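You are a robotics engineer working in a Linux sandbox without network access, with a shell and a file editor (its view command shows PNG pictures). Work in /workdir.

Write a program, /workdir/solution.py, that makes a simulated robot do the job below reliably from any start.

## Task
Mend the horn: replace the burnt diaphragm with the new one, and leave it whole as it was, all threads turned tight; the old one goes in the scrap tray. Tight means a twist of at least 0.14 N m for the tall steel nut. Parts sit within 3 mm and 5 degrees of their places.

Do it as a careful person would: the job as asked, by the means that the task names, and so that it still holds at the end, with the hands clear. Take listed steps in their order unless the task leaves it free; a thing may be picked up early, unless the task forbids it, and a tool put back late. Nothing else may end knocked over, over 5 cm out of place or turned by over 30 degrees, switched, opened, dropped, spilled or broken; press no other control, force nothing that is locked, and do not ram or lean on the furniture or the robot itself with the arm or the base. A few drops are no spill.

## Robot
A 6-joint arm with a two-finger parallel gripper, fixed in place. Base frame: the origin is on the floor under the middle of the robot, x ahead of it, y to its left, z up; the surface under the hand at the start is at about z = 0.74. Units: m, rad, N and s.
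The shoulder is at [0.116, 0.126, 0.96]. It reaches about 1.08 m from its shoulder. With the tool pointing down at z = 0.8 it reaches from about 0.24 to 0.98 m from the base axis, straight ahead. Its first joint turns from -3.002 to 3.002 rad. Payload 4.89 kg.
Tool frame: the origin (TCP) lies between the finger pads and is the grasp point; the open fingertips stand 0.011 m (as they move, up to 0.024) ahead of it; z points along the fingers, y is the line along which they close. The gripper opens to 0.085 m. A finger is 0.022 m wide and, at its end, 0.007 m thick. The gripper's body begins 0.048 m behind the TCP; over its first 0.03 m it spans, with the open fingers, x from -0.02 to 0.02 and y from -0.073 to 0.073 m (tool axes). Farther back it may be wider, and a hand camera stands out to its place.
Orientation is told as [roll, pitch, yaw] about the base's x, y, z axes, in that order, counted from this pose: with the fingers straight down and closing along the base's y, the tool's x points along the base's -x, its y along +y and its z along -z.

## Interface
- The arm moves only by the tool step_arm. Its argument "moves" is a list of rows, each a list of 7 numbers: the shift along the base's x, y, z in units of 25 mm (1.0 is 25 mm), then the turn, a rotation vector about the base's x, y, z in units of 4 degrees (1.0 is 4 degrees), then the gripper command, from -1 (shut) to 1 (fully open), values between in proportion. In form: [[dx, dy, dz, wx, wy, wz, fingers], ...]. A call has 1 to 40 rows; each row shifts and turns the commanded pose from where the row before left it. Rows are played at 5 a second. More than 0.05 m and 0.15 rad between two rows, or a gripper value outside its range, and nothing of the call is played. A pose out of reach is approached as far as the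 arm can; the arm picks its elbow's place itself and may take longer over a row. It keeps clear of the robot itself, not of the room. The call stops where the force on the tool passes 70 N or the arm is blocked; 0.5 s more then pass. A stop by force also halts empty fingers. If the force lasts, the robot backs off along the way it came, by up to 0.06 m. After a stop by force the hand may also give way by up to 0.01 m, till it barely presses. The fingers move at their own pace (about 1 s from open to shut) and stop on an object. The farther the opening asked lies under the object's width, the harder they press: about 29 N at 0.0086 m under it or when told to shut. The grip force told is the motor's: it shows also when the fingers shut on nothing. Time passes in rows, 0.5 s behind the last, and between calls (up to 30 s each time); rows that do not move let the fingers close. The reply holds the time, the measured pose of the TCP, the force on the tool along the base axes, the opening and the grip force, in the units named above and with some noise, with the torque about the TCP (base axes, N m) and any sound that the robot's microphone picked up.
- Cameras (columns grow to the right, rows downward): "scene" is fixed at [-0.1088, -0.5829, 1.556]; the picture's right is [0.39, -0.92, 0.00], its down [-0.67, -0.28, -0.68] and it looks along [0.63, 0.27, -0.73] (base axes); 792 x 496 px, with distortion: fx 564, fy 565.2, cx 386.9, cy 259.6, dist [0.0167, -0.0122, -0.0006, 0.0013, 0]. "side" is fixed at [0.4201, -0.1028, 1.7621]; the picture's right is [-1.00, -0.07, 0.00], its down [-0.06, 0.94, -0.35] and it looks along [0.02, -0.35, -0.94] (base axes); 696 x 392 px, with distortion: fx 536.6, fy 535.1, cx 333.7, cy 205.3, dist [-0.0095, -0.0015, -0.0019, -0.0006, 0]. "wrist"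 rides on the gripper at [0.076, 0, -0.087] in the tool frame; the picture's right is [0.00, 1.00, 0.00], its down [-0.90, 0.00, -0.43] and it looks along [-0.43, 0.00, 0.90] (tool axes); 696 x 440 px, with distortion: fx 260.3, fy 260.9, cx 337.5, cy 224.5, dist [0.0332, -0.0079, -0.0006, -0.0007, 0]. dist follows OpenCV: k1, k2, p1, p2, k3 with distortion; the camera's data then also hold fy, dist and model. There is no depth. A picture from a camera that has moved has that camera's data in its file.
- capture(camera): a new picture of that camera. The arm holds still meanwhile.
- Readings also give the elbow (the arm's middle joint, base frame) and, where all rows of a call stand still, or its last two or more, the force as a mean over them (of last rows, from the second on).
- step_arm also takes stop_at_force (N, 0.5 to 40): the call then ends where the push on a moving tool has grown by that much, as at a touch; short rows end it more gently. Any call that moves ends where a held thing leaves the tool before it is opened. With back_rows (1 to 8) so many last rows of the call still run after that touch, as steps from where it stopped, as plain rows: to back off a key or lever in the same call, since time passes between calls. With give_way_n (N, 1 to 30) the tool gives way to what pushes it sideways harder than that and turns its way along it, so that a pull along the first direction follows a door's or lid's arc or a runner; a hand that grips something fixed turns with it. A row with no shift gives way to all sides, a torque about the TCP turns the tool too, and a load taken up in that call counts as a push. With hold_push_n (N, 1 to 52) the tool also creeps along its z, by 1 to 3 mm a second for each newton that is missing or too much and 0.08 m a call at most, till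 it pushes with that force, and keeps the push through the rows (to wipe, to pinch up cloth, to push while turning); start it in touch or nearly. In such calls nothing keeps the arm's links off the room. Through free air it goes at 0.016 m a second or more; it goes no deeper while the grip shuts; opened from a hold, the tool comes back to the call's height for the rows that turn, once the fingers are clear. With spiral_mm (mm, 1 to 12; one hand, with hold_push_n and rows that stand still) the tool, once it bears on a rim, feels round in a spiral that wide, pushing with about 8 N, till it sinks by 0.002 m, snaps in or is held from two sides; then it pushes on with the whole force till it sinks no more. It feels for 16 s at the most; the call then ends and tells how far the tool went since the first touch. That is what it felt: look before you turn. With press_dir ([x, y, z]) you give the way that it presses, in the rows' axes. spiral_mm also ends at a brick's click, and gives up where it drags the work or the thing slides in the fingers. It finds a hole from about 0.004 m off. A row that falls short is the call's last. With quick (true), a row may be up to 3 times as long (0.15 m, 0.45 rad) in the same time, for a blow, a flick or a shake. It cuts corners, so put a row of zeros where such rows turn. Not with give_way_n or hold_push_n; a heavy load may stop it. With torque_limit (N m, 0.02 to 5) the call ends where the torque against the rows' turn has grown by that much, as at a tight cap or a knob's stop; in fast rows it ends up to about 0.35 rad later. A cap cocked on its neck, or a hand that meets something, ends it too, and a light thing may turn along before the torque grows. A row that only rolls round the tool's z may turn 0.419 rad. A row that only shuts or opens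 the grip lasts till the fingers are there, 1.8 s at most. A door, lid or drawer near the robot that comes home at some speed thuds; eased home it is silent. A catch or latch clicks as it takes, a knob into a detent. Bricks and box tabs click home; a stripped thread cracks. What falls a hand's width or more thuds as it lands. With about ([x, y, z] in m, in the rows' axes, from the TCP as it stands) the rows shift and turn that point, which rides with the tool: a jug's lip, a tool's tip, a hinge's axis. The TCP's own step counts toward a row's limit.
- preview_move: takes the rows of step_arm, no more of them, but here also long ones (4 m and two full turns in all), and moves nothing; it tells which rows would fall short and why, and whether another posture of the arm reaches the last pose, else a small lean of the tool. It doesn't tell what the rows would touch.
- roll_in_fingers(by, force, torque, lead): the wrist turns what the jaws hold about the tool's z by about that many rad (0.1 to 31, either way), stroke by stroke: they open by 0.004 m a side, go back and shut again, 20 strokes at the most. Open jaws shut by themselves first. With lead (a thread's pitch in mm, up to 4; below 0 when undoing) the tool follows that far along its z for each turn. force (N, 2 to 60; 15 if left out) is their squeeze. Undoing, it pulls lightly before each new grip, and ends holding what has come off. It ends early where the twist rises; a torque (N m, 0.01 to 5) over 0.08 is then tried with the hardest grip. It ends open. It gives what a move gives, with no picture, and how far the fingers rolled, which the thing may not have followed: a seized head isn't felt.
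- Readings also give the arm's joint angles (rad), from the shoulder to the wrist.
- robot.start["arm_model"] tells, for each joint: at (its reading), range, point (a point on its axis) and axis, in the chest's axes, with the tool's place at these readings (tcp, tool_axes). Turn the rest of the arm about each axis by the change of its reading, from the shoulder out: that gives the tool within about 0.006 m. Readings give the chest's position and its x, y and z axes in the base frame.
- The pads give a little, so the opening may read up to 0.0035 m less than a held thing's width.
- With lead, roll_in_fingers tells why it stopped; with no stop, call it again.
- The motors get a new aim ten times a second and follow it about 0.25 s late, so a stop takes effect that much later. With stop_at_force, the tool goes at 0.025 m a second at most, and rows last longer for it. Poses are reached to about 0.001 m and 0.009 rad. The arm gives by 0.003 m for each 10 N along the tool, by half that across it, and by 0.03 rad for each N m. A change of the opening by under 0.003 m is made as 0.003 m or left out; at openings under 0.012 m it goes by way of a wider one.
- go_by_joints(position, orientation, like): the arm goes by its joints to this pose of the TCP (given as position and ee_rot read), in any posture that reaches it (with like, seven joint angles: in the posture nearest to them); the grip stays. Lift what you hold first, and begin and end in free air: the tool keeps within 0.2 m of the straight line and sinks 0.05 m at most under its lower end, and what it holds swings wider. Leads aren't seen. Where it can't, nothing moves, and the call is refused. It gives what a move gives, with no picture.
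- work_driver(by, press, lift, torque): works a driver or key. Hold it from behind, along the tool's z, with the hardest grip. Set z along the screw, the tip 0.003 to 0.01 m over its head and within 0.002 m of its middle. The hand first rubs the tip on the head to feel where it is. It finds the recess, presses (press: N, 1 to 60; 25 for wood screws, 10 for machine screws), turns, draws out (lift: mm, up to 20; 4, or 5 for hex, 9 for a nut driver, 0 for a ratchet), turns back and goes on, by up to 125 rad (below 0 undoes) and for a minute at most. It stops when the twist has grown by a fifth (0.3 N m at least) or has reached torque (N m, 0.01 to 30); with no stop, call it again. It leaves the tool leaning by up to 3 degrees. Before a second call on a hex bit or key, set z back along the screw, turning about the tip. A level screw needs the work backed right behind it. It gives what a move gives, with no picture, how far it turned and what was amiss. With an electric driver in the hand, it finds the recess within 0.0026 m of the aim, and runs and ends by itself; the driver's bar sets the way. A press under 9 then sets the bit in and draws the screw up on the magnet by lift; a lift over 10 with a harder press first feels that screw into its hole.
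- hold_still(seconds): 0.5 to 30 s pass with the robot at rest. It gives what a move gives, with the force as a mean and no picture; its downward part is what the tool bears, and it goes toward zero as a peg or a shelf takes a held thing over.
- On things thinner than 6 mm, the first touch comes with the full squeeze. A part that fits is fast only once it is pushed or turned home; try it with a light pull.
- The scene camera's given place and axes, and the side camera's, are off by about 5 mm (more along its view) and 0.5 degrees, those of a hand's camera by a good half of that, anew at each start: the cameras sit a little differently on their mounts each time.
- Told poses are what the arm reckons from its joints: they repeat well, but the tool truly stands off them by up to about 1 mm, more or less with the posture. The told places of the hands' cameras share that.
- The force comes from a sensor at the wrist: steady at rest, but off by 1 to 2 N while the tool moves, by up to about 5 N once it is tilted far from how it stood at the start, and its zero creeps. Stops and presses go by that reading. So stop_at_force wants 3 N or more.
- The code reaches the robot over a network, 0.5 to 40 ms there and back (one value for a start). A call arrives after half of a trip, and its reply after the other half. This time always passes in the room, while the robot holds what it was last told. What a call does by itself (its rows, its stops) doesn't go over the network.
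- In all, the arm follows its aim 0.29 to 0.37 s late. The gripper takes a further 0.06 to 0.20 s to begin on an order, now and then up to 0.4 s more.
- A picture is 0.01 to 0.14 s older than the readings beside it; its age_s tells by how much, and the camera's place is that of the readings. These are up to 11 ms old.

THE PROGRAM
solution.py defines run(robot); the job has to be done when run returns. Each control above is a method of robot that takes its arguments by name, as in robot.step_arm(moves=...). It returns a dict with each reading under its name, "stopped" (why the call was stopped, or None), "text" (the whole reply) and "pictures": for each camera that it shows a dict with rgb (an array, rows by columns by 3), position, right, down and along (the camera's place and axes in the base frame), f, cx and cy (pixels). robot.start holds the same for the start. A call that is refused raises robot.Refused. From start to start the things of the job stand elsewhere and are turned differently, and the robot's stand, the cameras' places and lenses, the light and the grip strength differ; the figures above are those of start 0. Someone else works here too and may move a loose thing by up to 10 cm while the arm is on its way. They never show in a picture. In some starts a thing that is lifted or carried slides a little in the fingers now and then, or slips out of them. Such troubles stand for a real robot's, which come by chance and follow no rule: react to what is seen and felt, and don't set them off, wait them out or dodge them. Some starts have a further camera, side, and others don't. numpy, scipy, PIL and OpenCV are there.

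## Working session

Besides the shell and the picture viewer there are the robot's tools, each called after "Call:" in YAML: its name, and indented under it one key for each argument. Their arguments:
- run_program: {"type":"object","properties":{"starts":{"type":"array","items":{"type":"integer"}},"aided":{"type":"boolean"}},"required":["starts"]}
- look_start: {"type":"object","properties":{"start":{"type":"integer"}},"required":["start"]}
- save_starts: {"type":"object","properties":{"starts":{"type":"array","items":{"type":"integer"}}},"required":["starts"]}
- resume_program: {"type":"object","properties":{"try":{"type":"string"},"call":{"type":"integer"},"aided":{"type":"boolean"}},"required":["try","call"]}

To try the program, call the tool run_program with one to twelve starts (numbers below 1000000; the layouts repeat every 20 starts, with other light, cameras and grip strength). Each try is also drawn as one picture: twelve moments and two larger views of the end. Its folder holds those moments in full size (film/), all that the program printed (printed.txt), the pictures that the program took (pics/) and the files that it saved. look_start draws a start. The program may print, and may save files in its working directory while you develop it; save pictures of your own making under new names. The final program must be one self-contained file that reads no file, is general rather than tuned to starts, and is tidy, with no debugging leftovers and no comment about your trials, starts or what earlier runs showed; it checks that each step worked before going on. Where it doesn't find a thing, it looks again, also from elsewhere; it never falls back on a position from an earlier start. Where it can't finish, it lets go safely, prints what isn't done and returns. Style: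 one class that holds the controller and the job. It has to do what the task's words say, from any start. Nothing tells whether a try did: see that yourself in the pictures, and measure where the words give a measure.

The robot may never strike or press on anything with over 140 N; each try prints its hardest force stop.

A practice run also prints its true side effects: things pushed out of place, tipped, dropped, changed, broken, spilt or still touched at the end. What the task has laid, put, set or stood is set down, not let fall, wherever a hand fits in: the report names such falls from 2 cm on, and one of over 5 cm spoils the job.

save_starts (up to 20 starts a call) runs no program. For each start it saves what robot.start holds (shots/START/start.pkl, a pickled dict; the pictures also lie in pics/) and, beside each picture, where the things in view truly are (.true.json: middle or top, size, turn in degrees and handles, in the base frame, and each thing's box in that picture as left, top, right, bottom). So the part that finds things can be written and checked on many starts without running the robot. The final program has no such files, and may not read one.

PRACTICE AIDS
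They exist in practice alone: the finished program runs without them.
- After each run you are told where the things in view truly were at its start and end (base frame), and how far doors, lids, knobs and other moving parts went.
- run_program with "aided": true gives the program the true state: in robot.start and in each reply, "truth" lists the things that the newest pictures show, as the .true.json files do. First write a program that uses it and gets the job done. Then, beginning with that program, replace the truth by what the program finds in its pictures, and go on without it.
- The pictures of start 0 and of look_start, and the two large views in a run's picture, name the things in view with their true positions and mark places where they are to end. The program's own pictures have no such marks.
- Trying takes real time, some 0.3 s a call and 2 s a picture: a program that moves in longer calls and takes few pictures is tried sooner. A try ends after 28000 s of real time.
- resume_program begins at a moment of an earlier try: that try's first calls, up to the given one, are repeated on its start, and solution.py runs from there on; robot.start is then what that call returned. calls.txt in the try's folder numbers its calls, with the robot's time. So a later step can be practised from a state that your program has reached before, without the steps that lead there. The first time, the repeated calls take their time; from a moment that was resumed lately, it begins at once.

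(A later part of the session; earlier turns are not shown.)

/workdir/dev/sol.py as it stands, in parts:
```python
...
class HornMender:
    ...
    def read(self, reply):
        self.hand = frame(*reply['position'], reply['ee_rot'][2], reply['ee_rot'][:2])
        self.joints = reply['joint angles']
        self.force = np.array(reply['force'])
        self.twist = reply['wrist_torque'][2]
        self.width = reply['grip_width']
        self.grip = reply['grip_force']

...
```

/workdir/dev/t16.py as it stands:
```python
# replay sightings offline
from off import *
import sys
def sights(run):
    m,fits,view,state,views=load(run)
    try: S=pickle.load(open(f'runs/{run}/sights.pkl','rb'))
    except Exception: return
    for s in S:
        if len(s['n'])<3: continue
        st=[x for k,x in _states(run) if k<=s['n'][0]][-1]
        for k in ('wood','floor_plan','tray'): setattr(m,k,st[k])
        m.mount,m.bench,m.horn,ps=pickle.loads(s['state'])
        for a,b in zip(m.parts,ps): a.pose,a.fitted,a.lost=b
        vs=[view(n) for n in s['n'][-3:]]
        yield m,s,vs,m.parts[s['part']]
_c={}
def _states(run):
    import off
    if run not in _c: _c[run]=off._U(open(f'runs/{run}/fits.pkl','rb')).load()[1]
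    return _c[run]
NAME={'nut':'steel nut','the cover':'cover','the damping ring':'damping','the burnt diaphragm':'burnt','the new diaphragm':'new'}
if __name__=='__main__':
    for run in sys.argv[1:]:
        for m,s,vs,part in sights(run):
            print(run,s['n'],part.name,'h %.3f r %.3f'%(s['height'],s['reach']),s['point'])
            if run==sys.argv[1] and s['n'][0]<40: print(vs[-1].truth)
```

```bash
cd /workdir; sed -n 480,900p dev/sol.py
```

```text
        def placed(change):
            self.mount = mount @ nudged(np.eye(4), change[6:], np.eye(3))
            return nudged(guess, change[:6], axes)

        def misses(change):
            pose = placed(change)
            return np.concatenate([((self.project(view, apply(pose, points)) - found) * normals).sum(1)
                                   for view, points, found, normals, _ in matches])

        for reach in reaches:
            pose, matches = placed(change), []
            for view in views:
                edges = self.edges_in_sight(view, kind, pose, others)
                if len(edges):
                    pixels, normals = self.outline(view, apply(pose, edges[:, :3]), edges[:, 3:6] @ pose[:3, :3].T)
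                    found, strength = self.nearest_edges(view, pixels, normals, edges[:, 6], reach)
                    matches.append((view, edges[:, :3], found, normals, strength))
            if not matches:
                return Record(pose=pose, shape=0.0, colour=0.0, seen=0.0)
            strength = np.concatenate([match[4] for match in matches])
            miss = misses(change)
            slopes = np.array([misses(change + 1e-5 * np.eye(12)[k]) - miss for k in free]).T / 1e-5
            step, prior = np.zeros(len(free)), spread[free] ** -2
            for _ in range(5):
                weight = 4 * strength ** 2 / (strength ** 2 + 25) / (1 + (4 * (miss + slopes @ step) / reach) ** 2)
                step = -np.linalg.solve(slopes.T @ (slopes * weight[:, None]) + np.diag(prior),
                                        slopes.T @ (weight * miss) + prior * change[free])
            change[free] += step
        return self.judge(views, kind, placed(change), others)

    def judge(self, views, kind, pose, others):
        shapes, colours = [], []
        for view in views:
            edges = self.edges_in_sight(view, kind, pose, others)
            if len(edges):
                pixels, normals = self.outline(view, apply(pose, edges[:, :3]), edges[:, 3:6] @ pose[:3, :3].T)
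                shapes.extend(self.edge_score(view, pixels, normals, edges[:, 6]))
            for name, points in kind.paint.items():
                points = apply(pose, points[:, :3])
                points = points[self.in_sight(view, points, others)]
                if len(points):
                    colours.extend(self.sample(view.colours[name], self.project(view, points)))
        return Record(pose=pose, shape=np.mean(shapes or 0.0), colour=np.mean(colours or 1.0),
                      seen=len(shapes) / len(views) / len(kind.edges))

    @staticmethod
    def good(found):
        return found.shape > 0.45 and found.colour > 0.35 and found.seen > 0.12

    def blobs(self, view, colour, middle, reach, pitch):
        """Patches of a colour on the level of the middle: their area, centre and least box."""
        points = self.grid(middle, reach, pitch)
        mask = self.sample(view.colours[colour], self.project(view, points)) > 0.5
        if self.held:
            mask[mask] = self.in_sight(view, points[mask], [(self.held.kind, self.held.pose)])
        mask = cv2.morphologyEx(mask.astype(np.uint8), cv2.MORPH_CLOSE, np.ones((3, 3)))
        patches = []
        for contour in cv2.findContours(mask, cv2.RETR_EXTERNAL, cv2.CHAIN_APPROX_SIMPLE)[0]:
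            (column, row), sides, _ = cv2.minAreaRect(contour)
            patches.append(Record(area=cv2.contourArea(contour) * pitch ** 2, sides=np.sort(sides) * pitch,
                                  centre=points[0, 0] + pitch * np.array([row, column, 0])))
        return patches

    # ---------------------------------------------------------------- finding the horn

    def over(self, point, height, back=0.0, yaw=None):
        """The hand's pose over a point; back moves it so that the camera comes over the point."""
        pose = frame(point[0], point[1], height)
        yaw = self.easy_yaw(pose) if yaw is None else yaw
        return pose @ frame(yaw=yaw) @ frame(x=back)

    def others(self, *left_out):
        """The things that may hide something: kind and pose."""
        things = [(part.kind, part.pose) for part in self.parts
                  if part.pose is not None and not part.lost and not any(part is other for other in left_out)]
        return things + [(HORN, self.horn)] * (self.horn is not None and not any(o is HORN for o in left_out))

    def set_horn(self, pose):
        self.horn = pose
        for part in self.parts:
            if part.fitted:
                part.pose = pose @ part.seat

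    def horn_shape(self):
        """The horn as one rigid thing with its nuts and cover, so far as they are on it."""
        if not self.cover.fitted:
            return HORN
        edges, solids = [HORN.edges[HORN.edges[:, 2] < 0]], list(HORN.solids)
        for part in (self.cover, *self.nuts):
            if part.fitted:
                edges.append(part.kind.edges + np.r_[part.seat[:3, 3], np.zeros(4)])
                x, y, z = part.seat[:3, 3]
                solids += [(x, y, radius, z + foot, z + top) for _, _, radius, foot, top in part.kind.solids]
        return Record(edges=np.vstack(edges), solids=solids, paint=COVER.paint)

    def fit_horn(self, views, guess, spread=LEVEL, **options):
        loose = [(part.kind, part.pose) for part in self.parts if not part.fitted and not part.lost]
        inner = [(part.kind, guess @ part.seat) for part in (self.ring, self.burnt, self.spare)
                 if part.fitted and not self.cover.fitted]
        return self.fit(views, self.horn_shape(), guess, spread, loose + inner, **options)

    def blue_spots(self, views):
        """Places that look like the blue cover, the likeliest first."""
        spots = []
        for view in views:
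            for patch in self.blobs(view, 'blue', np.array([0.5, 0, self.bench + PLATE + 0.015]), 0.9, 0.003):
                size = abs(np.log(patch.area / 0.0075 + 1e-6))
                if size < 1.2 and patch.sides[0] > 0.4 * patch.sides[1] and 0.3 < norm(patch.centre[:2]) < 1:
                    spots.append((size, patch.centre))
        votes = [size - sum(norm(spot - other) < 0.05 for _, other in spots) for size, spot in spots]
        return [spots[k][1] for k in np.argsort(votes)]

    def lookouts(self):
        """Pictures of the room: those of the start, then new ones from all around."""
        yield [self.view(picture, name) for name, picture in self.robot.start['pictures'].items()]
        for bearing in (0, 0.6, 1.2, -0.6, -1.2):
            self.travel(self.over((0.52 * np.cos(bearing), 0.52 * np.sin(bearing)), self.bench + 0.42))
            yield [self.look(), self.look('scene')]

    def closed_horn_at(self, spot):
        self.travel(self.over(spot, self.bench + HIGH))
        view = self.look()
        for near in sorted(self.blue_spots([view]), key=lambda near: norm(near - spot))[:1]:
            level = frame(*near[:2], self.bench + PLATE)
            guess = self.best_of(view, self.horn_shape(), [
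                frame(x, y) @ level @ frame(yaw=yaw) for x in np.linspace(-0.009, 0.009, 7)
                for y in np.linspace(-0.009, 0.009, 7) for yaw in np.arange(0, 2 * np.pi, 0.06)]).pose
            found = self.fit_horn([view], guess, FREE * (1, 1, 1, 0, 0, 1), reaches=(6, 4, 2.5, 1.5))
            if self.good(found):
                return found.pose
        return None

    def survey(self):
        """Finds the horn, and corrects the hand camera's mount by views from all around it."""
        self.fingers(0.085)
        for views in self.lookouts():
            poses = (self.closed_horn_at(spot) for spot in self.blue_spots(views)[:4])
            horn = next((pose for pose in poses if pose is not None), None)
            if horn is not None:
                break
        else:
            raise RuntimeError('the horn is nowhere to be seen')
        self.move(self.over(horn[:3, 3], self.bench + HIGH))
        high = self.views_around()
        horn = self.fit_horn(high, horn, FREE * (1, 1, 1, 0, 0, 1), reaches=(6, 4, 2.5, 1.5)).pose

        self.fingers(0.012)
        self.move(frame(*horn[:2, 3], horn[2, 3] + 0.085, heading(self.aim)))
        if not self.lower(0.04):
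            raise RuntimeError("the fingertips did not meet the cover's knob")
        plate = self.hand[2, 3] - 0.024 - 0.038
        self.rise(0.012)
        if abs(plate - horn[2, 3]) > 0.012:
            raise RuntimeError("the fingertips met something else than the cover's knob")
        horn[2, 3] = plate
        self.fingers(0.085)
        self.mount = np.eye(4)
        found = self.fit_horn(high + self.views_around(), horn, reaches=(8, 6, 4, 3, 2, 1.5, 1.5), calibrate=True)
        if not self.good(found):
            raise RuntimeError('the views of the horn disagree')
        self.bench = plate - PLATE
        self.set_horn(found.pose)
        self.draw_floor_plan(high)

    def views_around(self):
        views = []
        for roll in (0, 2.1, -2.1)[::1 if abs(self.joints[-1]) < 1 else -1]:
            self.spin(self.joints[-1] - roll + 1e-3)
            self.play([self.aim] * 2)
            views.append(self.look())
        return views

    def views_over(self, point, height):
        """Views from all around the point, from that height or as much higher as the hand needs to turn."""
        pose = self.over(point, height)
        while any(self.overlap(pose @ frame(yaw=yaw), self.held, self.opening) for yaw in np.linspace(-2.1, 2.1, 15)):
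            pose = frame(z=0.01) @ pose
        self.travel(pose)
        return self.views_around()

    def check_horn(self):
        """Measures the horn anew from where the hand is; looks for it if it has been moved."""
        found = self.fit_horn([self.look()], self.horn)
        if self.good(found) and apart(found.pose, self.horn) < 0.003:
            self.set_horn(found.pose)
            return
        self.refind_horn()
        raise RuntimeError('the horn was not where it had been')

    def refind_horn(self):
        for point in self.places_around(self.horn[:3, 3], 0.12):
            views = self.views_over(point, self.bench + HIGH)
            for spot in self.colour_spots(views, 'dark', 0.1, point, 0.2)[:2]:
                guesses = [self.best_of(view, self.horn_shape(), [
                    frame(spot[0] + x, spot[1] + y, self.horn[2, 3], yaw) for x in np.linspace(-0.02, 0.02, 11)
                    for y in np.linspace(-0.02, 0.02, 11) for yaw in np.arange(-3.14, 3.14, 0.06)], 120) for view in views]
                found = self.fit_horn(views, max(guesses, key=lambda guess: guess.score).pose, reaches=(6, 4, 2.5, 1.5))
                if self.good(found):
                    self.set_horn(found.pose)
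                    return
        raise RuntimeError('the horn is nowhere to be seen')

    # ---------------------------------------------------------------- the bench

    def bare(self, view, points):
        """Which points show bare wood, going by the colour that most of the bench has."""
        pixels = self.project(view, points)
        red, blue = self.sample(view.red, pixels), self.sample(view.blue, pixels)
        return (abs(red - self.wood[0]) < 0.07) & (abs(blue - self.wood[1] + 0.04) < 0.13)

    def draw_floor_plan(self, views):
        """Maps the bare bench around the horn, and how high the other things on it may be.

        Small things are taken to be low. What is large and behind the horn is taken to lean back, as the leaflet does.
        """
        around = apply(self.horn, circle(0.14, -PLATE)[:, :3])
        self.wood = [np.median([self.sample(getattr(view, name), self.project(view, around)) for view in views])
                     for name in ('red', 'blue')]
        cells = self.grid(np.array([0, 0, -PLATE]), CELL * (CELLS // 2), CELL)
        points = apply(self.horn, cells.reshape(-1, 3))
        free = np.any([self.in_sight(view, points) & self.bare(view, points[:, None])[:, 0] for view in views], 0)
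        taken = cv2.medianBlur(np.uint8(~free).reshape(CELLS, CELLS), 3) * (abs(cells[..., :2]).max(-1) > 0.095)
        large = binary_dilation(cv2.morphologyEx(taken, cv2.MORPH_OPEN, np.ones((31, 31))), iterations=10, mask=taken)
        behind = np.maximum.accumulate(binary_dilation(large & (cells[..., 0] > 0.12), np.ones((1, 21))))
        heights = np.maximum(np.minimum(2.8 * CELL * behind.cumsum(0), 0.28), 0.025 * taken)
        self.floor_plan = Record(origin=self.horn, points=points, free=free, large=large.ravel(),
                                 tops=self.bench + heights.ravel())

    def cell(self, points):
        """The points' places in the floor plan's lists."""
        steps = apply(inv(self.floor_plan.origin), points)[..., :2] / CELL + CELLS / 2
        return np.clip(steps, 0, CELLS - 1).astype(int) @ (CELLS, 1)

    def free_spot(self, part):
        """The place on the bare bench nearest the horn that leaves the hand room around the part."""
        def room_in(cells):
            mask = cv2.medianBlur(np.uint8(cells).reshape(CELLS, CELLS), 3)
            return cv2.distanceTransform(np.pad(mask, 1), cv2.DIST_L2, 5)[1:-1, 1:-1].ravel() * CELL
        points = self.floor_plan.points
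        room, headroom = room_in(self.floor_plan.free), room_in(self.floor_plan.tops < self.bench + 0.05)
        from_horn = norm(points[:, :2] - self.horn[:2, 3], axis=1)
        reach = norm(points[:, :2] - self.axis, axis=1)
        fits = (room > part.kind.radius + 0.025) & (from_horn > 0.17) & (reach > 0.32) & (reach < 0.8)
        for other in self.parts:
            if other is not part and not other.fitted and not other.lost:
                gap = 0.035 if other.kind is part.kind is NUT else 0.05
                fits &= norm(points[:, :2] - other.pose[:2, 3], axis=1) > other.kind.radius + part.kind.radius + gap
        if not fits.any():
            raise RuntimeError(f'there is no room on the bench for {part.name}')
        cost = (from_horn + 0.3 * abs(reach - 0.4) - 3 * np.minimum(room, 0.075 + part.kind.radius / 2)
                - 2 * np.minimum(headroom, 0.18))
        return points[fits][np.argmin(cost[fits])]

    def tray_spots(self, view):
        """Places that look like the middle of the red tray, the likeliest first."""
        patches = self.blobs(view, 'red', np.array([0.5, 0, self.bench + 0.014]), 0.9, 0.003)
        misfits = [abs(patch.sides - TRAY).max() + 0.1 * (patch.area < 0.75 * patch.sides.prod()) for patch in patches]
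        return [np.r_[patches[k].centre[:2], self.bench + TRAY_FLOOR] for k in np.argsort(misfits) if misfits[k] < 0.025]

    def tray_near(self, spot, height):
        """The middle of the tray's floor, once it is seen from right over it, or None."""
        for _ in range(3):
            self.travel(self.over(spot, self.bench + height, 0.045))
            spots = [other for other in self.tray_spots(self.look()) if norm(other - spot) < 0.15]
            if not spots:
                return None
            shift, spot = norm(spots[0] - spot), spots[0]
            if shift < 0.025:
                return spot
        return None

    def find_tray(self):
        """Looks for the tray where it was last seen, then all around."""
        def spots():
            if self.tray is not None:
                yield from ((self.tray, CRUISE), (self.tray, HIGH))
            for views in self.lookouts():
                yield from ((spot, HIGH) for view in views for spot in self.tray_spots(view))
        trays = (self.tray_near(spot, height) for spot, height in spots())
        self.tray = next((tray for tray in trays if tray is not None), None)
        if self.tray is None:
            raise RuntimeError('the scrap tray is nowhere to be seen')

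    def places_around(self, middle, reach):
        """Places to look from: by the middle, to either side of it and nearer the robot. No two rounds are the same."""
        self.rounds += 1
        middle = apply(frame(*middle, 2.4 * self.rounds), np.array([0.045, 0, 0]))
        out = middle[:2] / norm(middle[:2])
        aside = np.array([-out[1], out[0]])
        places = [middle[:2] + reach * way for way in (0 * out, -aside - out / 3, aside - out / 3, -0.8 * out)]
        return [place * np.clip(norm(place), 0.36, 0.8) / norm(place) for place in places]

    # ---------------------------------------------------------------- finding parts

    def colour_spots(self, views, colour, core, middle, reach, others=()):
        """Places on the bench or the horn that are a patch of the colour in every view that shows them."""
        patches = []
        for view in views:
            size = core * view.focus[0] / (view.told[2, 3] - self.bench)
            image = view.colours[colour].astype(np.float32)
            patches.append(cv2.GaussianBlur(image, (0, 0), 0.5 * size) - cv2.GaussianBlur(image, (0, 0), 1.5 * size))
        points, scores = [], []
        for level in np.arange(0.008, 0.15, 0.008):
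            grid = self.grid(np.r_[middle[:2], self.bench + level], reach, 0.003)
            values = np.stack([self.sample(patch, self.project(view, grid)) for view, patch in zip(views, patches)], -1)
            keep = ((values > 0.02).sum(-1) > 1) & ~self.floor_plan.large[self.cell(grid)]
            keep &= (level < 0.05) | (norm(grid[..., :2] - self.horn[:2, 3], axis=-1) < 0.09)
            points.append(grid[keep])
            scores.append(values[keep])
        points, scores = np.vstack(points), np.vstack(scores)
        seen = np.stack([self.in_sight(view, points, others) for view in views], -1)
        scores = np.where(seen, scores, 1).min(1) * (seen.sum(1) > 1) * (1 + seen.all(1) / 2)
        spots = []
        while len(spots) < 6 and scores.max(initial=0) > 0.02:
            spots.append(points[scores.argmax()])
            scores[norm((points - spots[-1]) * (1, 1, 0.3), axis=1) < 1.5 * core] = 0
        return spots

    def measure(self, views, part, guess, spread=LEVEL, **options):
        """The fit of the part near the guess."""
        on_horn = guess[2, 3] > self.horn[2, 3] - 0.01
        others = [(kind, pose) for kind, pose in self.others(part)
                  if apart(pose, guess) > kind.solids[0][2] or pose[2, 3] > guess[2, 3] + 0.004]
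        others = [thing for thing in others if not (on_horn and thing[0] is HORN)]
        if part.kind is NUT and (part.lost or tilt(guess) > 0.5):
            views = [self.tinted(view) for view in views]
        if not part.kind.turns and abs(guess[2, 2]) > 0.99:
            spread = spread * (1, 1, 1, 1, 1, 0)
        found = self.fit(views, part.kind, guess, spread, others, **options)
        return self.turned(views, part.kind, found, spread, np.pi / max(part.kind.turns, 1), others=others)

    def turned(self, views, kind, found, spread, most, **options):
        """The fit, or a better one with the thing turned about its axis by so much at the most."""
        if not kind.turns or found.shape < 0.35:
            return found
        poses = [found.pose @ frame(yaw=yaw) for yaw in np.arange(-most, most, 0.02)]
        guess = max((self.best_of(view, kind, poses) for view in views), key=lambda one: one.score).pose
        again = self.fit(views, kind, guess, spread, reaches=(2.5, 1.5, 1.5), **options)
        return max(found, again, key=lambda one: one.shape)

    def best_place(self, views, kind, pose, reach):
        """The shift of the pose, by about the reach at most, that agrees best with all the views.

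        To a camera, a rise looks like a level shift away from it; so one level is enough to rate them all.
        """
        eyes = [self.camera(view)[:3, 3] - self.middle(kind, pose) for view in views]
        step = max(1.3 * eyes[0][2] / views[0].focus[0], kind.core / 16)
        shifts = self.grid(0, reach, step)
        poses = np.tile(pose, (shifts.size // 3, 1, 1))
        poses[:, :3, 3] += shifts.reshape(-1, 3)
        shifts = shifts + np.linspace(-2, 2, 21)[:, None, None, None] * (0, 0, reach)
        scores = 0
        for view, eye in zip(views, eyes):
            level = (shifts[..., :2] - shifts[..., 2:] * eye[:2] / eye[2] - shifts[0, 0, 0, :2]) / step
            scores += self.sample(self.rate(view, kind, poses, 48).reshape(shifts.shape[1:3]), level[..., ::-1])
        return Record(pose=frame(*shifts.reshape(-1, 3)[scores.argmax()]) @ pose, score=scores.max())

    def measure_anyhow(self, views, part, spot, reach):
        """Fits of the part with its middle near the spot, whichever way it is turned."""
        kind, guesses = part.kind, []
        pictures = [self.tinted(view) for view in views] if kind is NUT else views
        for pitch in np.linspace(0, np.pi, 9)[:5 if kind is RING else 9]:
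            count = round(16 * np.sin(pitch)) + 1
            for yaw in np.arange(count) * 2 * np.pi / count:
                guesses.append(self.best_place(pictures, kind, frame(*spot, yaw, (0, pitch)) @ frame(z=-kind.middle), reach))
        guesses[1:] = sorted(guesses[1:], key=lambda guess: -guess.score)
        return [self.measure(views, part, guess.pose, LOOSE) for guess in guesses[:5]]

    def merit(self, part, found):
        """How likely a fit is true, by what is seen of the part and by whether it can lie like that."""
        middle = self.middle(part.kind, found.pose)
        lowest = apply(found.pose, part.kind.edges[:, :3])[:, 2].min() - self.bench
        on_horn = abs(apply(inv(self.horn), middle)[:2]).max() < 0.09
        highest = 0.15 if on_horn else 0.005 if self.floor_plan.free[self.cell(middle)] else 0.03
        return (0.3 + (found.shape - 0.3) * min(found.seen / 0.5, 1) - 0.5 * (found.colour < 0.35)
                + 0.05 * (tilt(found.pose) < 0.2) - 10 * max(-lowest, lowest - highest, 0))

    @staticmethod
    def middle(kind, pose):
        return apply(pose, np.array([0, 0, kind.middle]))

    def known(self, part, pose):
        """Whether the pose is that of another part of the same kind."""
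        return any(kind is part.kind and norm(self.middle(kind, pose) - self.middle(kind, other)) < 0.014
                   for kind, other in self.others(part))

    def sightings(self, part, views, point):
        """The part's likely poses by views from high over the point: about its seat, and at patches of its colour.

        What lies where the bench was bare comes first.
        """
        def fits():
            yield self.measure(views, part, self.best_place(views, kind, self.horn @ part.seat, 0.04).pose, LOOSE)
            alike = [thing for thing in self.others() if thing[0] is kind]
            for spot in self.colour_spots(views, part.colour, kind.core, point, 0.3, alike):
                yield max(self.measure_anyhow(views, part, spot, 0.003 + kind.core / 2), key=partial(self.merit, part))
        kind, likely = part.kind, []
        for found in fits():
            merit = self.merit(part, found)
            if merit > (0.43 if kind is NUT else 0.52) and not self.known(part, found.pose):
                likely.append((merit + 0.2 * self.floor_plan.free[self.cell(found.pose[:3, 3])], found.pose))
                if merit > 0.7:
                    break
        return [pose for _, pose in sorted(likely, key=lambda one: -one[0])]

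    def close_sighting(self, part, views, pose):
        """The best fit of the part about that pose in views from close by."""
        fits = self.measure_anyhow(views, part, self.middle(part.kind, pose), 0.006)
        fits.append(self.measure(views, part, pose, LOOSE, reaches=(8, 5, 2.5, 1.5, 1.5)))
        return max(fits, key=partial(self.merit, part))

    def at_rest(self, kind, pose):
        """The pose, set right if it is nearly one in which the kind rests on a level top."""
        middle = self.middle(kind, pose)
        for pitch, height in kind.rests:
            if abs(tilt(pose) - pitch) < 0.002 / kind.radius:
                if abs(middle[2] - self.bench - height) < 0.0025:
                    middle[2] = self.bench + height
                turn = (pitch - tilt(pose)) * frame(yaw=np.arctan2(pose[1, 2], pose[0, 2]))[:3, 1]
                pose = nudged(pose, np.r_[0, 0, 0, turn], np.eye(3))
                return frame(*middle - self.middle(kind, pose)) @ pose
```

```bash
cd /workdir; sed -n 900,1361p dev/sol.py
```

```text
                return frame(*middle - self.middle(kind, pose)) @ pose
        return pose

    def search(self, part):
        """Looks for a part that is not where it was thought to be: from high up, then from close by."""
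        part.lost = True
        self.fingers(0.085)
        for point in self.places_around((self.horn if part.pose is None else part.pose)[:3, 3], 0.22):
            for pose in self.sightings(part, self.views_over(point, self.bench + HIGH), point)[:3]:
                middle = self.middle(part.kind, pose)
                found = self.close_sighting(part, self.views_over(middle, middle[2] + 0.06), pose)
                if self.merit(part, found) > 0.5 and not self.known(part, found.pose):
                    part.pose, part.lost = self.at_rest(part.kind, found.pose), False
                    return
        raise RuntimeError(f'{part.name} is nowhere to be seen')

    # ---------------------------------------------------------------- handling parts

    def hull(self, hand, opening):
        """Balls (x, y, z, radius) around the fingers, the gripper, its camera, the wrist and the forearm's end."""
        gap, tip = opening / 2, -fingertip(opening)
        balls = [(-0.076, 0, 0.087, 0.042), (0, 0, 0.1, 0.05), (0, 0, 0.16, 0.055), (*WRIST, 0.08)]
        for side in (-1, 1):
            balls += [(x, side * (gap + y), tip, 0.001) for x in (-0.011, 0.011) for y in (0, 0.007)]
            balls += [(0, side * (gap + y), tip + z, radius) for y, z, radius in
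                      ((0.003, 0.008, 0.006), (0.004, 0.019, 0.013), (0.01, 0.04, 0.02), (0.015, 0.075, 0.03))]
        balls = np.array(balls)
        balls[:, :3] = apply(hand, balls[:, :3])
        left = frame(yaw=self.easy_yaw(hand))[:3, 1]
        inward = np.cross(hand[:3, 2], left)
        knuckle = apply(hand, WRIST) + 0.1 * inward / (norm(inward) + 1e-9)
        return np.vstack([balls] + [(*knuckle - aside * left, 0.08) for aside in (0, 0.065, 0.13, 0.19)])

    def overlap(self, hand, part, opening):
        """How deep the arm's hull reaches into the bench and the things other than the part. Large balls count more."""
        balls = self.hull(hand, opening)
        points, radii = balls[:, :3], balls[:, 3]
        local = apply(inv(self.horn), points)
        rims = points[:, None] + radii[:, None, None] * np.vstack([(0, 0, -1), circle(0.7, -0.7)[::10, :3]])
        gaps = [local[:, 2] + PLATE - np.interp(abs(local[:, :2]).max(1), *FLARE),
                (rims[..., 2] - self.floor_plan.tops[self.cell(rims)]).min(1) + radii]
        for kind, pose in self.others(part):
            x, y, z = apply(inv(pose), points).T
            for cx, cy, radius, foot, top in kind.solids:
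                out, up = np.hypot(x - cx, y - cy) - radius, np.maximum((foot - z) - (kind is HORN), z - top)
                gaps.append(np.hypot(np.maximum(out, 0), np.maximum(up, 0)) + np.minimum(np.maximum(out, up), 0))
        return np.maximum(radii - np.min(gaps, 0), 0) @ (1 + 100 * radii)

    def strain(self, hand, part):
        """What speaks against the hand at that pose: its wrist, things in its way, and grasps that failed there."""
        roll, wrist = abs(self.roll(hand)), norm(apply(hand, WRIST)[:2] - self.axis)
        return (0.3 * roll + 30 * (roll > ROLL) + 30 * (not 0.27 < wrist < 0.88)
                + 400 * self.overlap(hand, part, part.kind.opening)
                + 150 * self.overlap(hand @ frame(z=0.03), part, max(part.kind.opening, 0.06))
                + sum(4 * (apart(hand, other) < 0.03) * max(1 - angle_between(hand, other) / 0.6, 0)
                      for other in self.foiled))

    @staticmethod
    def resting(kind, in_hand):
        """The most upright way to set down a part that is held so: its pose over the origin with the hand's yaw 0.

        The hand can pitch farther with its camera up than with it down.
        """
        slant = np.arctan2(in_hand[0, 2], in_hand[2, 2])
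        pitch, height = min(kind.rests, key=lambda rest: abs(rest[0]) + 9 * (not -0.7 < wrap(rest[0] - slant) < 1.1))
        return frame(z=height, lean=(0, pitch)) @ frame(z=-kind.middle, yaw=heading(frame(lean=(0, -slant)) @ in_hand))

    def square_grasps(self, part, pose):
        """The hand's poses along the part's axis."""
        if part.kind is DIAPHRAGM:
            yaws = [0, np.pi]
            pose = pose @ frame(z=0.008, lean=(np.pi, 0)) if tilt(pose) > np.pi / 2 else pose
        elif part.kind is RING and pose[2, 3] > self.horn[2, 3] - 0.01:
            yaws = heading(self.horn) - heading(pose) + np.array([0, np.pi])
        else:
            yaws = np.arange(0, 2 * np.pi, np.pi / (1.5 if part.kind is COVER else 12))
        return [pose @ frame(z=part.kind.grasp, yaw=yaw) for yaw in yaws if tilt(pose) < 1.1]

    @staticmethod
    def slanted_grasps(pose):
        """The hand's poses with its fingertips on a nut's head, at any slant to its axis, or across its shank."""
        hands = []
        for along, lean, count in ((0.024, 0, 1), (0.024, 0.3, 8), (0.024, 0.6, 16), (0.024, 0.95, 16), (0.005, 0, 1)):
            for bearing in np.arctan2(pose[1, 2], pose[0, 2]) + np.arange(count) * 2 * np.pi / count:
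                back = frame(yaw=bearing, lean=(0, lean))[:3, 2]
                across = np.cross(pose[:3, 2], back)
                for side in (-1, 1) * int(norm(across) > 0.25):
                    hand, y = frame(*apply(pose, np.array([0, 0, along]))), side * across / norm(across)
                    hand[:3, :3] = np.c_[np.cross(y, back), y, back]
                    hands.append(hand @ frame(x=0.003 * np.sign(hand[2, 0].round(2)), z=0.02))
        return hands

    def best_grasp(self, part, pose):
        """The hand's pose for the part at that pose, and its cost. Those from which it can be stood up are preferred."""
        def cost(hand):
            in_hand = inv(hand) @ pose
            seated = self.horn @ inv(in_hand)
            return (self.strain(hand, part) + 1.5 * tilt(self.resting(part.kind, in_hand)) + 2 * (tilt(in_hand) > 0.1)
                    + tilt(hand) / 2 + (part is self.spare) * abs(self.roll(seated)))
        hands = self.square_grasps(part, pose)
        if part.kind is NUT and not part.fitted:
            hands += self.slanted_grasps(pose)
        if not hands:
            raise RuntimeError(f'{part.name} lies so that the fingers cannot take it')
        return min((Record(hand=hand, cost=cost(hand)) for hand in hands), key=lambda grasp: grasp.cost)

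    def approach(self, part):
        """Brings the open fingers around the part, going by a last close look."""
        for _ in range(4):
            if part.lost:
                self.search(part)
            best = self.best_grasp(part, part.pose)
            if not part.fitted and best.cost * sum(apart(hand, part.pose) < 0.06 for hand in self.foiled) > 20:
                self.drag_clear(part)
                continue
            grasp = inv(part.pose) @ best.hand
            self.foiled.append(part.pose @ grasp)
            self.opening = max(part.kind.opening, 0.06)
            self.travel(part.pose @ grasp @ frame(z=0.03))
            self.fingers(self.opening)
            found = self.measure([self.look()], part, part.pose, reaches=(8, 5, 2.5, 1.5, 1.5))
            if self.good(found):
                self.foiled.pop()
                before, part.pose = part.pose, found.pose
                if apart(before, part.pose) < 0.004 and angle_between(before, part.pose) < 0.2:
                    break
            elif part.fitted:
                self.refind_horn()
            else:
                part.lost = True
        else:
            part.lost = not part.fitted
            raise RuntimeError(f'{part.name} could not be made out from close by')
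        goal = part.pose @ grasp
        self.opening = part.kind.opening
        self.move(goal @ frame(z=0.028))
        if self.feel(goal, 4, 0.004) and norm((self.hand - goal)[:3, 3]) > 0.002:
            self.back_off(part, f'the fingers met something on their way to {part.name}')

    def drag_clear(self, part):
        """Sets the shut fingers on a part that they cannot get round, and draws it toward open ground."""
        self.foiled = []
        top = apply(part.pose, part.kind.edges[:, :3])[:, 2].max()
        hands = [self.over(self.middle(part.kind, part.pose), top + fingertip(0)) @ frame(yaw=yaw)
                 for yaw in np.linspace(-1.5, 1.5, 13)]
        hand = min(hands, key=lambda hand: self.overlap(hand, part, 0) + 0.001 * abs(self.roll(hand)))
        way = min(circle(0.04, 0)[::5, :3], key=lambda way: sum(
            self.overlap(frame(*way * share + (0, 0, -0.01)) @ hand @ frame(yaw=yaw), part, part.kind.opening)
            for share in (0.5, 1, 1.5) for yaw in (-0.8, 0, 0.8, 1.6)))
        self.fingers(0)
        self.travel(frame(z=0.02) @ hand)
        part.lost = True
        if self.lower(0.03):
            self.play(self.path(frame(*way) @ self.aim, 0.003), hold_push_n=4)
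        self.rise(0.03)

    def back_off(self, part, reason):
        self.foiled.append(self.aim)
        self.held = None
        self.fingers(part.kind.opening)
        self.move(self.aim @ frame(z=0.03), 0.01)
        raise RuntimeError(reason)

    def close_on(self, part):
        self.fingers(part.kind.squeeze)
        if not self.gripping(part):
            part.lost = not part.fitted
            self.back_off(part, f'the fingers did not close on {part.name}')

    def take_up(self, part):
        """Lifts the part that the fingers have closed on, unless it turns out to be fast."""
        self.in_hand = inv(self.hand) @ part.pose
        self.in_hand[1, 3] = 0
        self.held, part.fitted, aim = part, False, self.aim
        if self.feel(aim @ frame(z=0.008), 10, 0.001):
            part.fitted = norm((aim @ self.in_hand - self.horn @ part.seat)[:3, 3]) < 0.008
            part.lost = not part.fitted
            self.move(aim)
            self.back_off(part, f'{part.name} does not come away')
        self.foiled = []
        self.move(aim @ frame(z=0.02), 0.005)
        self.inspect()

    def pick(self, part):
        if self.held is not part:
            self.approach(part)
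            self.close_on(part)
            self.take_up(part)

    def pick_square(self, part):
        """Picks the part up as it needs to be held for fitting. Where that fails, it is stood up and taken anew."""
        for _ in range(5):
            self.pick(part)
            if not self.askew:
                return
            self.park()
        raise RuntimeError(f'{part.name} cannot be stood up')

    def inspect(self):
        """Measures how the held part lies in the fingers.

        One camera hardly tells depth, so the part keeps its height in the hand unless it is seen to have slid.
        A part that is held aslant shows too little of itself for that.
        """
        part, view = self.held, self.look()
        kind = part.kind
        if kind is RING:
            squash = np.r_[1, min(self.width / 0.056, 1), 1]
            kind = Record(edges=kind.edges * np.r_[squash, squash, 1], solids=[(0, 0, 0.028 * squash[1], 0, 0.01)],
                          paint={name: points[:, :3] * squash for name, points in kind.paint.items()}, turns=0)
            self.in_hand = self.in_hand @ frame(yaw=-heading(self.in_hand))
        before, axes = self.hand @ self.in_hand, self.hand[:3, :3]

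        def fit(guess, spread):
            found = self.fit([view], kind, guess, spread * (1, 1, 1, 1, 1, kind.turns > 0), axes=axes)
            return self.turned([view], kind, found, spread, 0.3, axes=axes)
        found = fit(before, STEADY)
        if tilt(self.in_hand) < 0.3:
            likeliest = self.best_of(view, kind, [
                nudged(before, np.array([x, 0, z, 0, pitch, 0]), axes) for x in np.linspace(-0.006, 0.006, 9)
                for z in np.linspace(-0.01, 0.01, 15) for pitch in np.linspace(-0.24, 0.24, 9)], 80).pose
            slid = max(fit(before, SLID), fit(likeliest, SLID), key=lambda one: one.shape)
            sunk = (before - slid.pose)[:3, 3] @ axes[:, 2]
            if slid.shape > found.shape + 0.06 or apart(found.pose, before) > 0.0015 or sunk > 0.002:
                found = slid
        if self.good(found):
            part.pose = found.pose
            self.in_hand = inv(self.hand) @ found.pose
        off_axis = max(norm(apply(self.in_hand, np.array([0, 0, z]))[:2]) for z in (0, 0.03))
        self.askew = not self.good(found) or tilt(self.in_hand) > 0.3 or (part.kind is NUT and off_axis > 0.0025)

    def hand_for(self, pose):
        """The hand's pose that brings the held part to that pose."""
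        return pose @ inv(self.in_hand)

    def let_go(self):
        part, self.held = self.held, None
        self.fingers(part.kind.opening)
        self.rise(0.03)

    def set_down(self, point):
        """Sets the held part down on the level top at the point, as upright as may be, and sees that it stays."""
        part = self.held
        rest = self.resting(part.kind, self.in_hand)

        def cost(pose):
            return self.strain(self.hand_for(pose), part) + (self.best_grasp(part, pose).cost if tilt(pose) > 0.1 else 0)
        pose = min((frame(*point, self.easy_yaw(frame(*point)) + k * np.pi / 6) @ rest for k in range(12)), key=cost)
        self.travel(frame(z=0.018) @ self.hand_for(pose))
        self.inspect()
        self.move(frame(z=0.012) @ self.hand_for(pose), 0.003)
        if not self.lower(0.022):
            raise RuntimeError(f'{part.name} met nothing to stand on')
        pose[:2, 3] = part.pose[:2, 3]
        self.let_go()
        self.fingers(max(part.kind.opening, 0.06))
        found = self.measure([self.look()], part, pose)
        part.pose, part.lost = (found.pose, False) if self.good(found) else (pose, True)
        if part.lost:
            raise RuntimeError(f'{part.name} does not stand where it was set down')

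    def park(self):
        """Sets the held part down on a spot of the bench that is seen to be bare."""
        part = self.held
        for _ in range(6):
            spot = self.free_spot(part)
            self.travel(self.over(spot, self.bench + CRUISE, 0.04))
            view, points = self.look(), self.floor_plan.points
            near = np.flatnonzero(norm(points - spot, axis=1) < 0.12)
            near = near[self.in_sight(view, points[near], self.others())]
            self.floor_plan.free[near] = self.bare(view, points[near][:, None])[:, 0]
            under = norm(points - spot, axis=1) < part.kind.radius + 0.02
            if self.floor_plan.free[under].mean() > 0.97:
                return self.set_down(spot)
        raise RuntimeError(f'there is no room on the bench for {part.name}')

    def bring_to_seat(self, part):
        """Carries the held part over its seat, measuring the horn and the part on the way."""
        yaw = heading(self.in_hand)
        if part.kind.turns:
            yaw = 2 * np.pi / part.kind.turns * round(yaw * part.kind.turns / 2 / np.pi)
        seat = part.seat @ frame(yaw=yaw)
        self.travel(self.over(self.horn[:3, 3], self.bench + CRUISE, 0.04, heading(self.hand_for(self.horn @ seat))))
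        self.check_horn()
        self.travel(frame(z=part.kind.catch + 0.02) @ self.hand_for(self.horn @ seat))
        self.inspect()
        if self.askew:
            raise RuntimeError(f'{part.name} has slid in the fingers')
        return self.horn @ seat

    def feel_in(self, part, seat):
        """Lowers the held part onto its pins or studs, trying around, till it is home."""
        around = [(0, 0)] + [(radius * np.cos(a), radius * np.sin(a)) for radius, count in ((0.0008, 6), (0.0016, 10))
                             for a in np.arange(count) * 2 * np.pi / count]
        for x, y in around:
            self.settle(self.hand_for(frame(x, y, part.kind.catch + 0.003) @ seat), part.kind.grasp)
            self.lower(part.kind.catch + 0.007)
            if part is self.cover and COVER.play < part.pose[2, 3] - seat[2, 3] < part.kind.catch - 0.002:
                self.play([self.aim] * 3, hold_push_n=12, spiral_mm=2)
            if part.pose[2, 3] - seat[2, 3] < part.kind.play:
                return
            self.rise(seat[2, 3] + part.kind.catch + 0.005 - part.pose[2, 3])
            self.inspect()
        self.askew = True
        raise RuntimeError(f'{part.name} does not go into its place')

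    # ---------------------------------------------------------------- threads

    def on_thread(self):
        """Tells by a light pull whether the gripped nut is on its thread. If not, it stays lifted."""
        aim, height = self.aim, self.hand[2, 3]
        self.rise(0.003, 0.0015)
        if self.hand[2, 3] - height > 0.002:
            return False
        self.move(aim)
        return True

    def regrip(self, roll):
        """Lets go of a nut on its thread, turns the last joint to that angle and grips again."""
        self.fingers(NUT.opening)
        self.spin(self.joints[-1] - roll + 1e-3)
        self.fingers(0)

    def unscrew(self, nut):
        self.approach(nut)
        self.close_on(nut)
        for stroke in range(12):
            self.regrip(ROLL)
            stopped, _ = self.spin(2 * ROLL, climb=PITCH * ROLL / np.pi)
            if stopped:
                raise RuntimeError(stopped)
            height = self.hand[2, 3]
            if stroke > 1 and not self.on_thread():
                nut.pose = self.hand @ frame(z=(self.horn @ nut.seat)[2, 3] + THREAD - height)
                return self.take_up(nut)
        raise RuntimeError(f'{nut.name} does not come off')

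    def start_thread(self, nut):
        """Sets the held nut on its stud and gives it a first turn."""
        start = frame(z=THREAD) @ self.bring_to_seat(nut)
        start = start @ frame(yaw=self.roll(self.hand_for(start)) + ROLL)
        self.feel_in(nut, start)
        self.move(frame(z=-0.0007) @ self.aim)
        self.spin(self.joints[-1] - ROLL, 0.3, -PITCH * ROLL / np.pi)
        if not self.on_thread():
            self.rise(0.015)
            self.askew = True
            raise RuntimeError(f'{nut.name} has not caught its thread')
        self.held, nut.fitted = None, True
        nut.pose = self.horn @ nut.seat
        self.fingers(NUT.opening)
        self.move(frame(*nut.pose[:2, 3], nut.pose[2, 3] + THREAD + NUT.grasp, heading(self.aim)))

    def draw_tight(self, nut):
        """Turns the nut between the open fingers down its thread till it is tight."""
        lowest = (self.horn @ nut.seat)[2, 3] + NUT.grasp
        for _ in range(12):
            self.regrip(-ROLL)
            drop = np.clip(self.aim[2, 3] - lowest, 0, PITCH * ROLL / np.pi)
            stopped, _ = self.spin(self.joints[-1] - ROLL, 0.3, -drop, torque_limit=0.08)
            if stopped and self.takes_twist():
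                return
        raise RuntimeError(f'{nut.name} does not draw tight')

    def takes_twist(self):
        """Turns the nut on in small steps. Tells whether it bore the full twist.

        A weak grip rides over the nut's corners before that; then it must have borne nearly as much twice.
        """
        self.fingers(NUT.opening)
        self.spin(self.joints[-1] + 1.0)
        unloaded = [self.twist for _ in range(3) if not self.play([self.aim])]
        self.fingers(0)
        twists = []
        while len(twists) < 20 and max(twists, default=0) < TIGHT:
            self.spin(-0.06, 0.03)
            twists.append(self.twist - np.mean(unloaded))
        self.fingers(NUT.opening)
        return max(twists) >= TIGHT or sorted(twists)[-2] >= 0.8 * TIGHT

    # ---------------------------------------------------------------- the job

    def take_off(self, part):
        if part.fitted and part.kind is NUT:
            self.unscrew(part)
        else:
            self.pick(part)
        self.park()

    def scrap(self):
        if self.burnt.lost:
            self.search(self.burnt)
            self.find_tray()
            offset = self.middle(DIAPHRAGM, self.burnt.pose) - self.tray
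            if norm(offset[:2]) < 0.045 and offset[2] < 0.016:
                return
        self.pick(self.burnt)
        self.find_tray()
        self.set_down(self.tray)

    def put_on(self, part):
        self.pick_square(part)
        seat = self.bring_to_seat(part)
        self.feel_in(part, seat)
        self.let_go()
        self.fingers(0.085)
        found = self.measure([self.look()], part, seat)
        if not self.good(found) or apart(found.pose, seat) > 0.002:
            part.lost = True
            raise RuntimeError(f'{part.name} is not seen in its place')
        part.pose, part.fitted = self.horn @ part.seat, True

    def screw_on(self, nut):
        if nut.fitted:
            self.approach(nut)
        else:
            self.pick_square(nut)
            self.start_thread(nut)
        self.draw_tight(nut)
        self.rise(0.03)

    def check_tight(self, nut):
        self.approach(nut)
        if not self.takes_twist():
            self.draw_tight(nut)
        self.rise(0.03)

    def attempt(self, step):
        """Runs a step till it works. Returns None, or what stood in its way last."""
        for _ in range(15):
            try:
                step()
                return None
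            except (RuntimeError, self.robot.Refused) as trouble:
                reason = str(trouble)
                print('Trying again:', reason)
        return reason

    def run(self):
        steps = [('finding the horn', self.survey), ('finding the new diaphragm', partial(self.search, self.spare)),
                 ('finding the scrap tray', self.find_tray)]
        steps += [(f'taking off {part.name}', partial(self.take_off, part))
                  for part in (*self.nuts, self.cover, self.ring)]
        steps += [('scrapping the burnt diaphragm', self.scrap)]
        steps += [(f'putting on {part.name}', partial(self.put_on, part))
                  for part in (self.spare, self.ring, self.cover)]
        steps += [(f'screwing on {nut.name}', partial(self.screw_on, nut)) for nut in self.nuts]
        steps += [(f'checking {nut.name}', partial(self.check_tight, nut)) for nut in self.nuts]
        for number, (_, step) in enumerate(steps):
            reason = self.attempt(step)
            if reason:
                print(f'Stopped: {reason}. Not done:', ', '.join(name for name, _ in steps[number:]))
                if self.held:
                    self.attempt(self.park)
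                break
        else:
            print('The horn is mended.')
        self.attempt(lambda: self.rise(max(self.bench + HIGH - self.aim[2, 3], 0), 0.025))


def run(robot):
    HornMender(robot).run()
```

```bash
cd /workdir; python - <<'E'
s=open('dev/sol.py').read()
s=s.replace("colour=np.mean(colours or 1.0),","colour=np.mean(colours or float(not kind.paint)),")
open('dev/sol.py','w').write(s)
E
awk 'length>120{print FILENAME":"FNR": "length}' dev/sol.py; python -m pyflakes dev/sol.py 2>&1 | head; timeout 550 python dev/t17.py 025_start16:460:760 2>&1 | tail -30
```

```text
dev/sol.py:675: 123
dev/sol.py:737: 121
dev/sol.py:844: 125
dev/sol.py:993: 121
dev/sol.py:1146: 121
python3.13: No module named pyflakes
025_start16 468 the cover HIGH 3s [ 0. -1. -0.] tilt 1/0 m0.75
       479 close 1s [-85.  13.  -2.] tilt 3/0 shape 0.11 seen 0.94 merit -0.34
025_start16 513 the cover HIGH 3s [-0.  1. -1.] tilt 0/0 m0.74
       524 close 1s [1. 0. 0.] tilt 0/0 shape 0.77 seen 0.94 merit 0.82
025_start16 551 the cover HIGH 7s 
025_start16 561 the cover HIGH 5s 
025_start16 571 the cover HIGH 5s 
025_start16 581 the cover HIGH 4s [-3.  1. -3.] tilt 5/140 m0.57
       592 close 1s [-2. -1. -2.] tilt 7/140 shape 0.31 seen 0.95 merit 0.36
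025_start16 626 the cover HIGH 4s 
025_start16 636 the cover HIGH 4s 
025_start16 668 the cover HIGH 4s [-4.  0.  1.] tilt 12/140 m0.61
       679 close 0s [-3. -1.  3.] tilt 11/140 shape 0.31 seen 0.94 merit 0.36
025_start16 691 the cover HIGH 4s 
025_start16 724 the cover HIGH 5s 
025_start16 734 the cover HIGH 4s 
```

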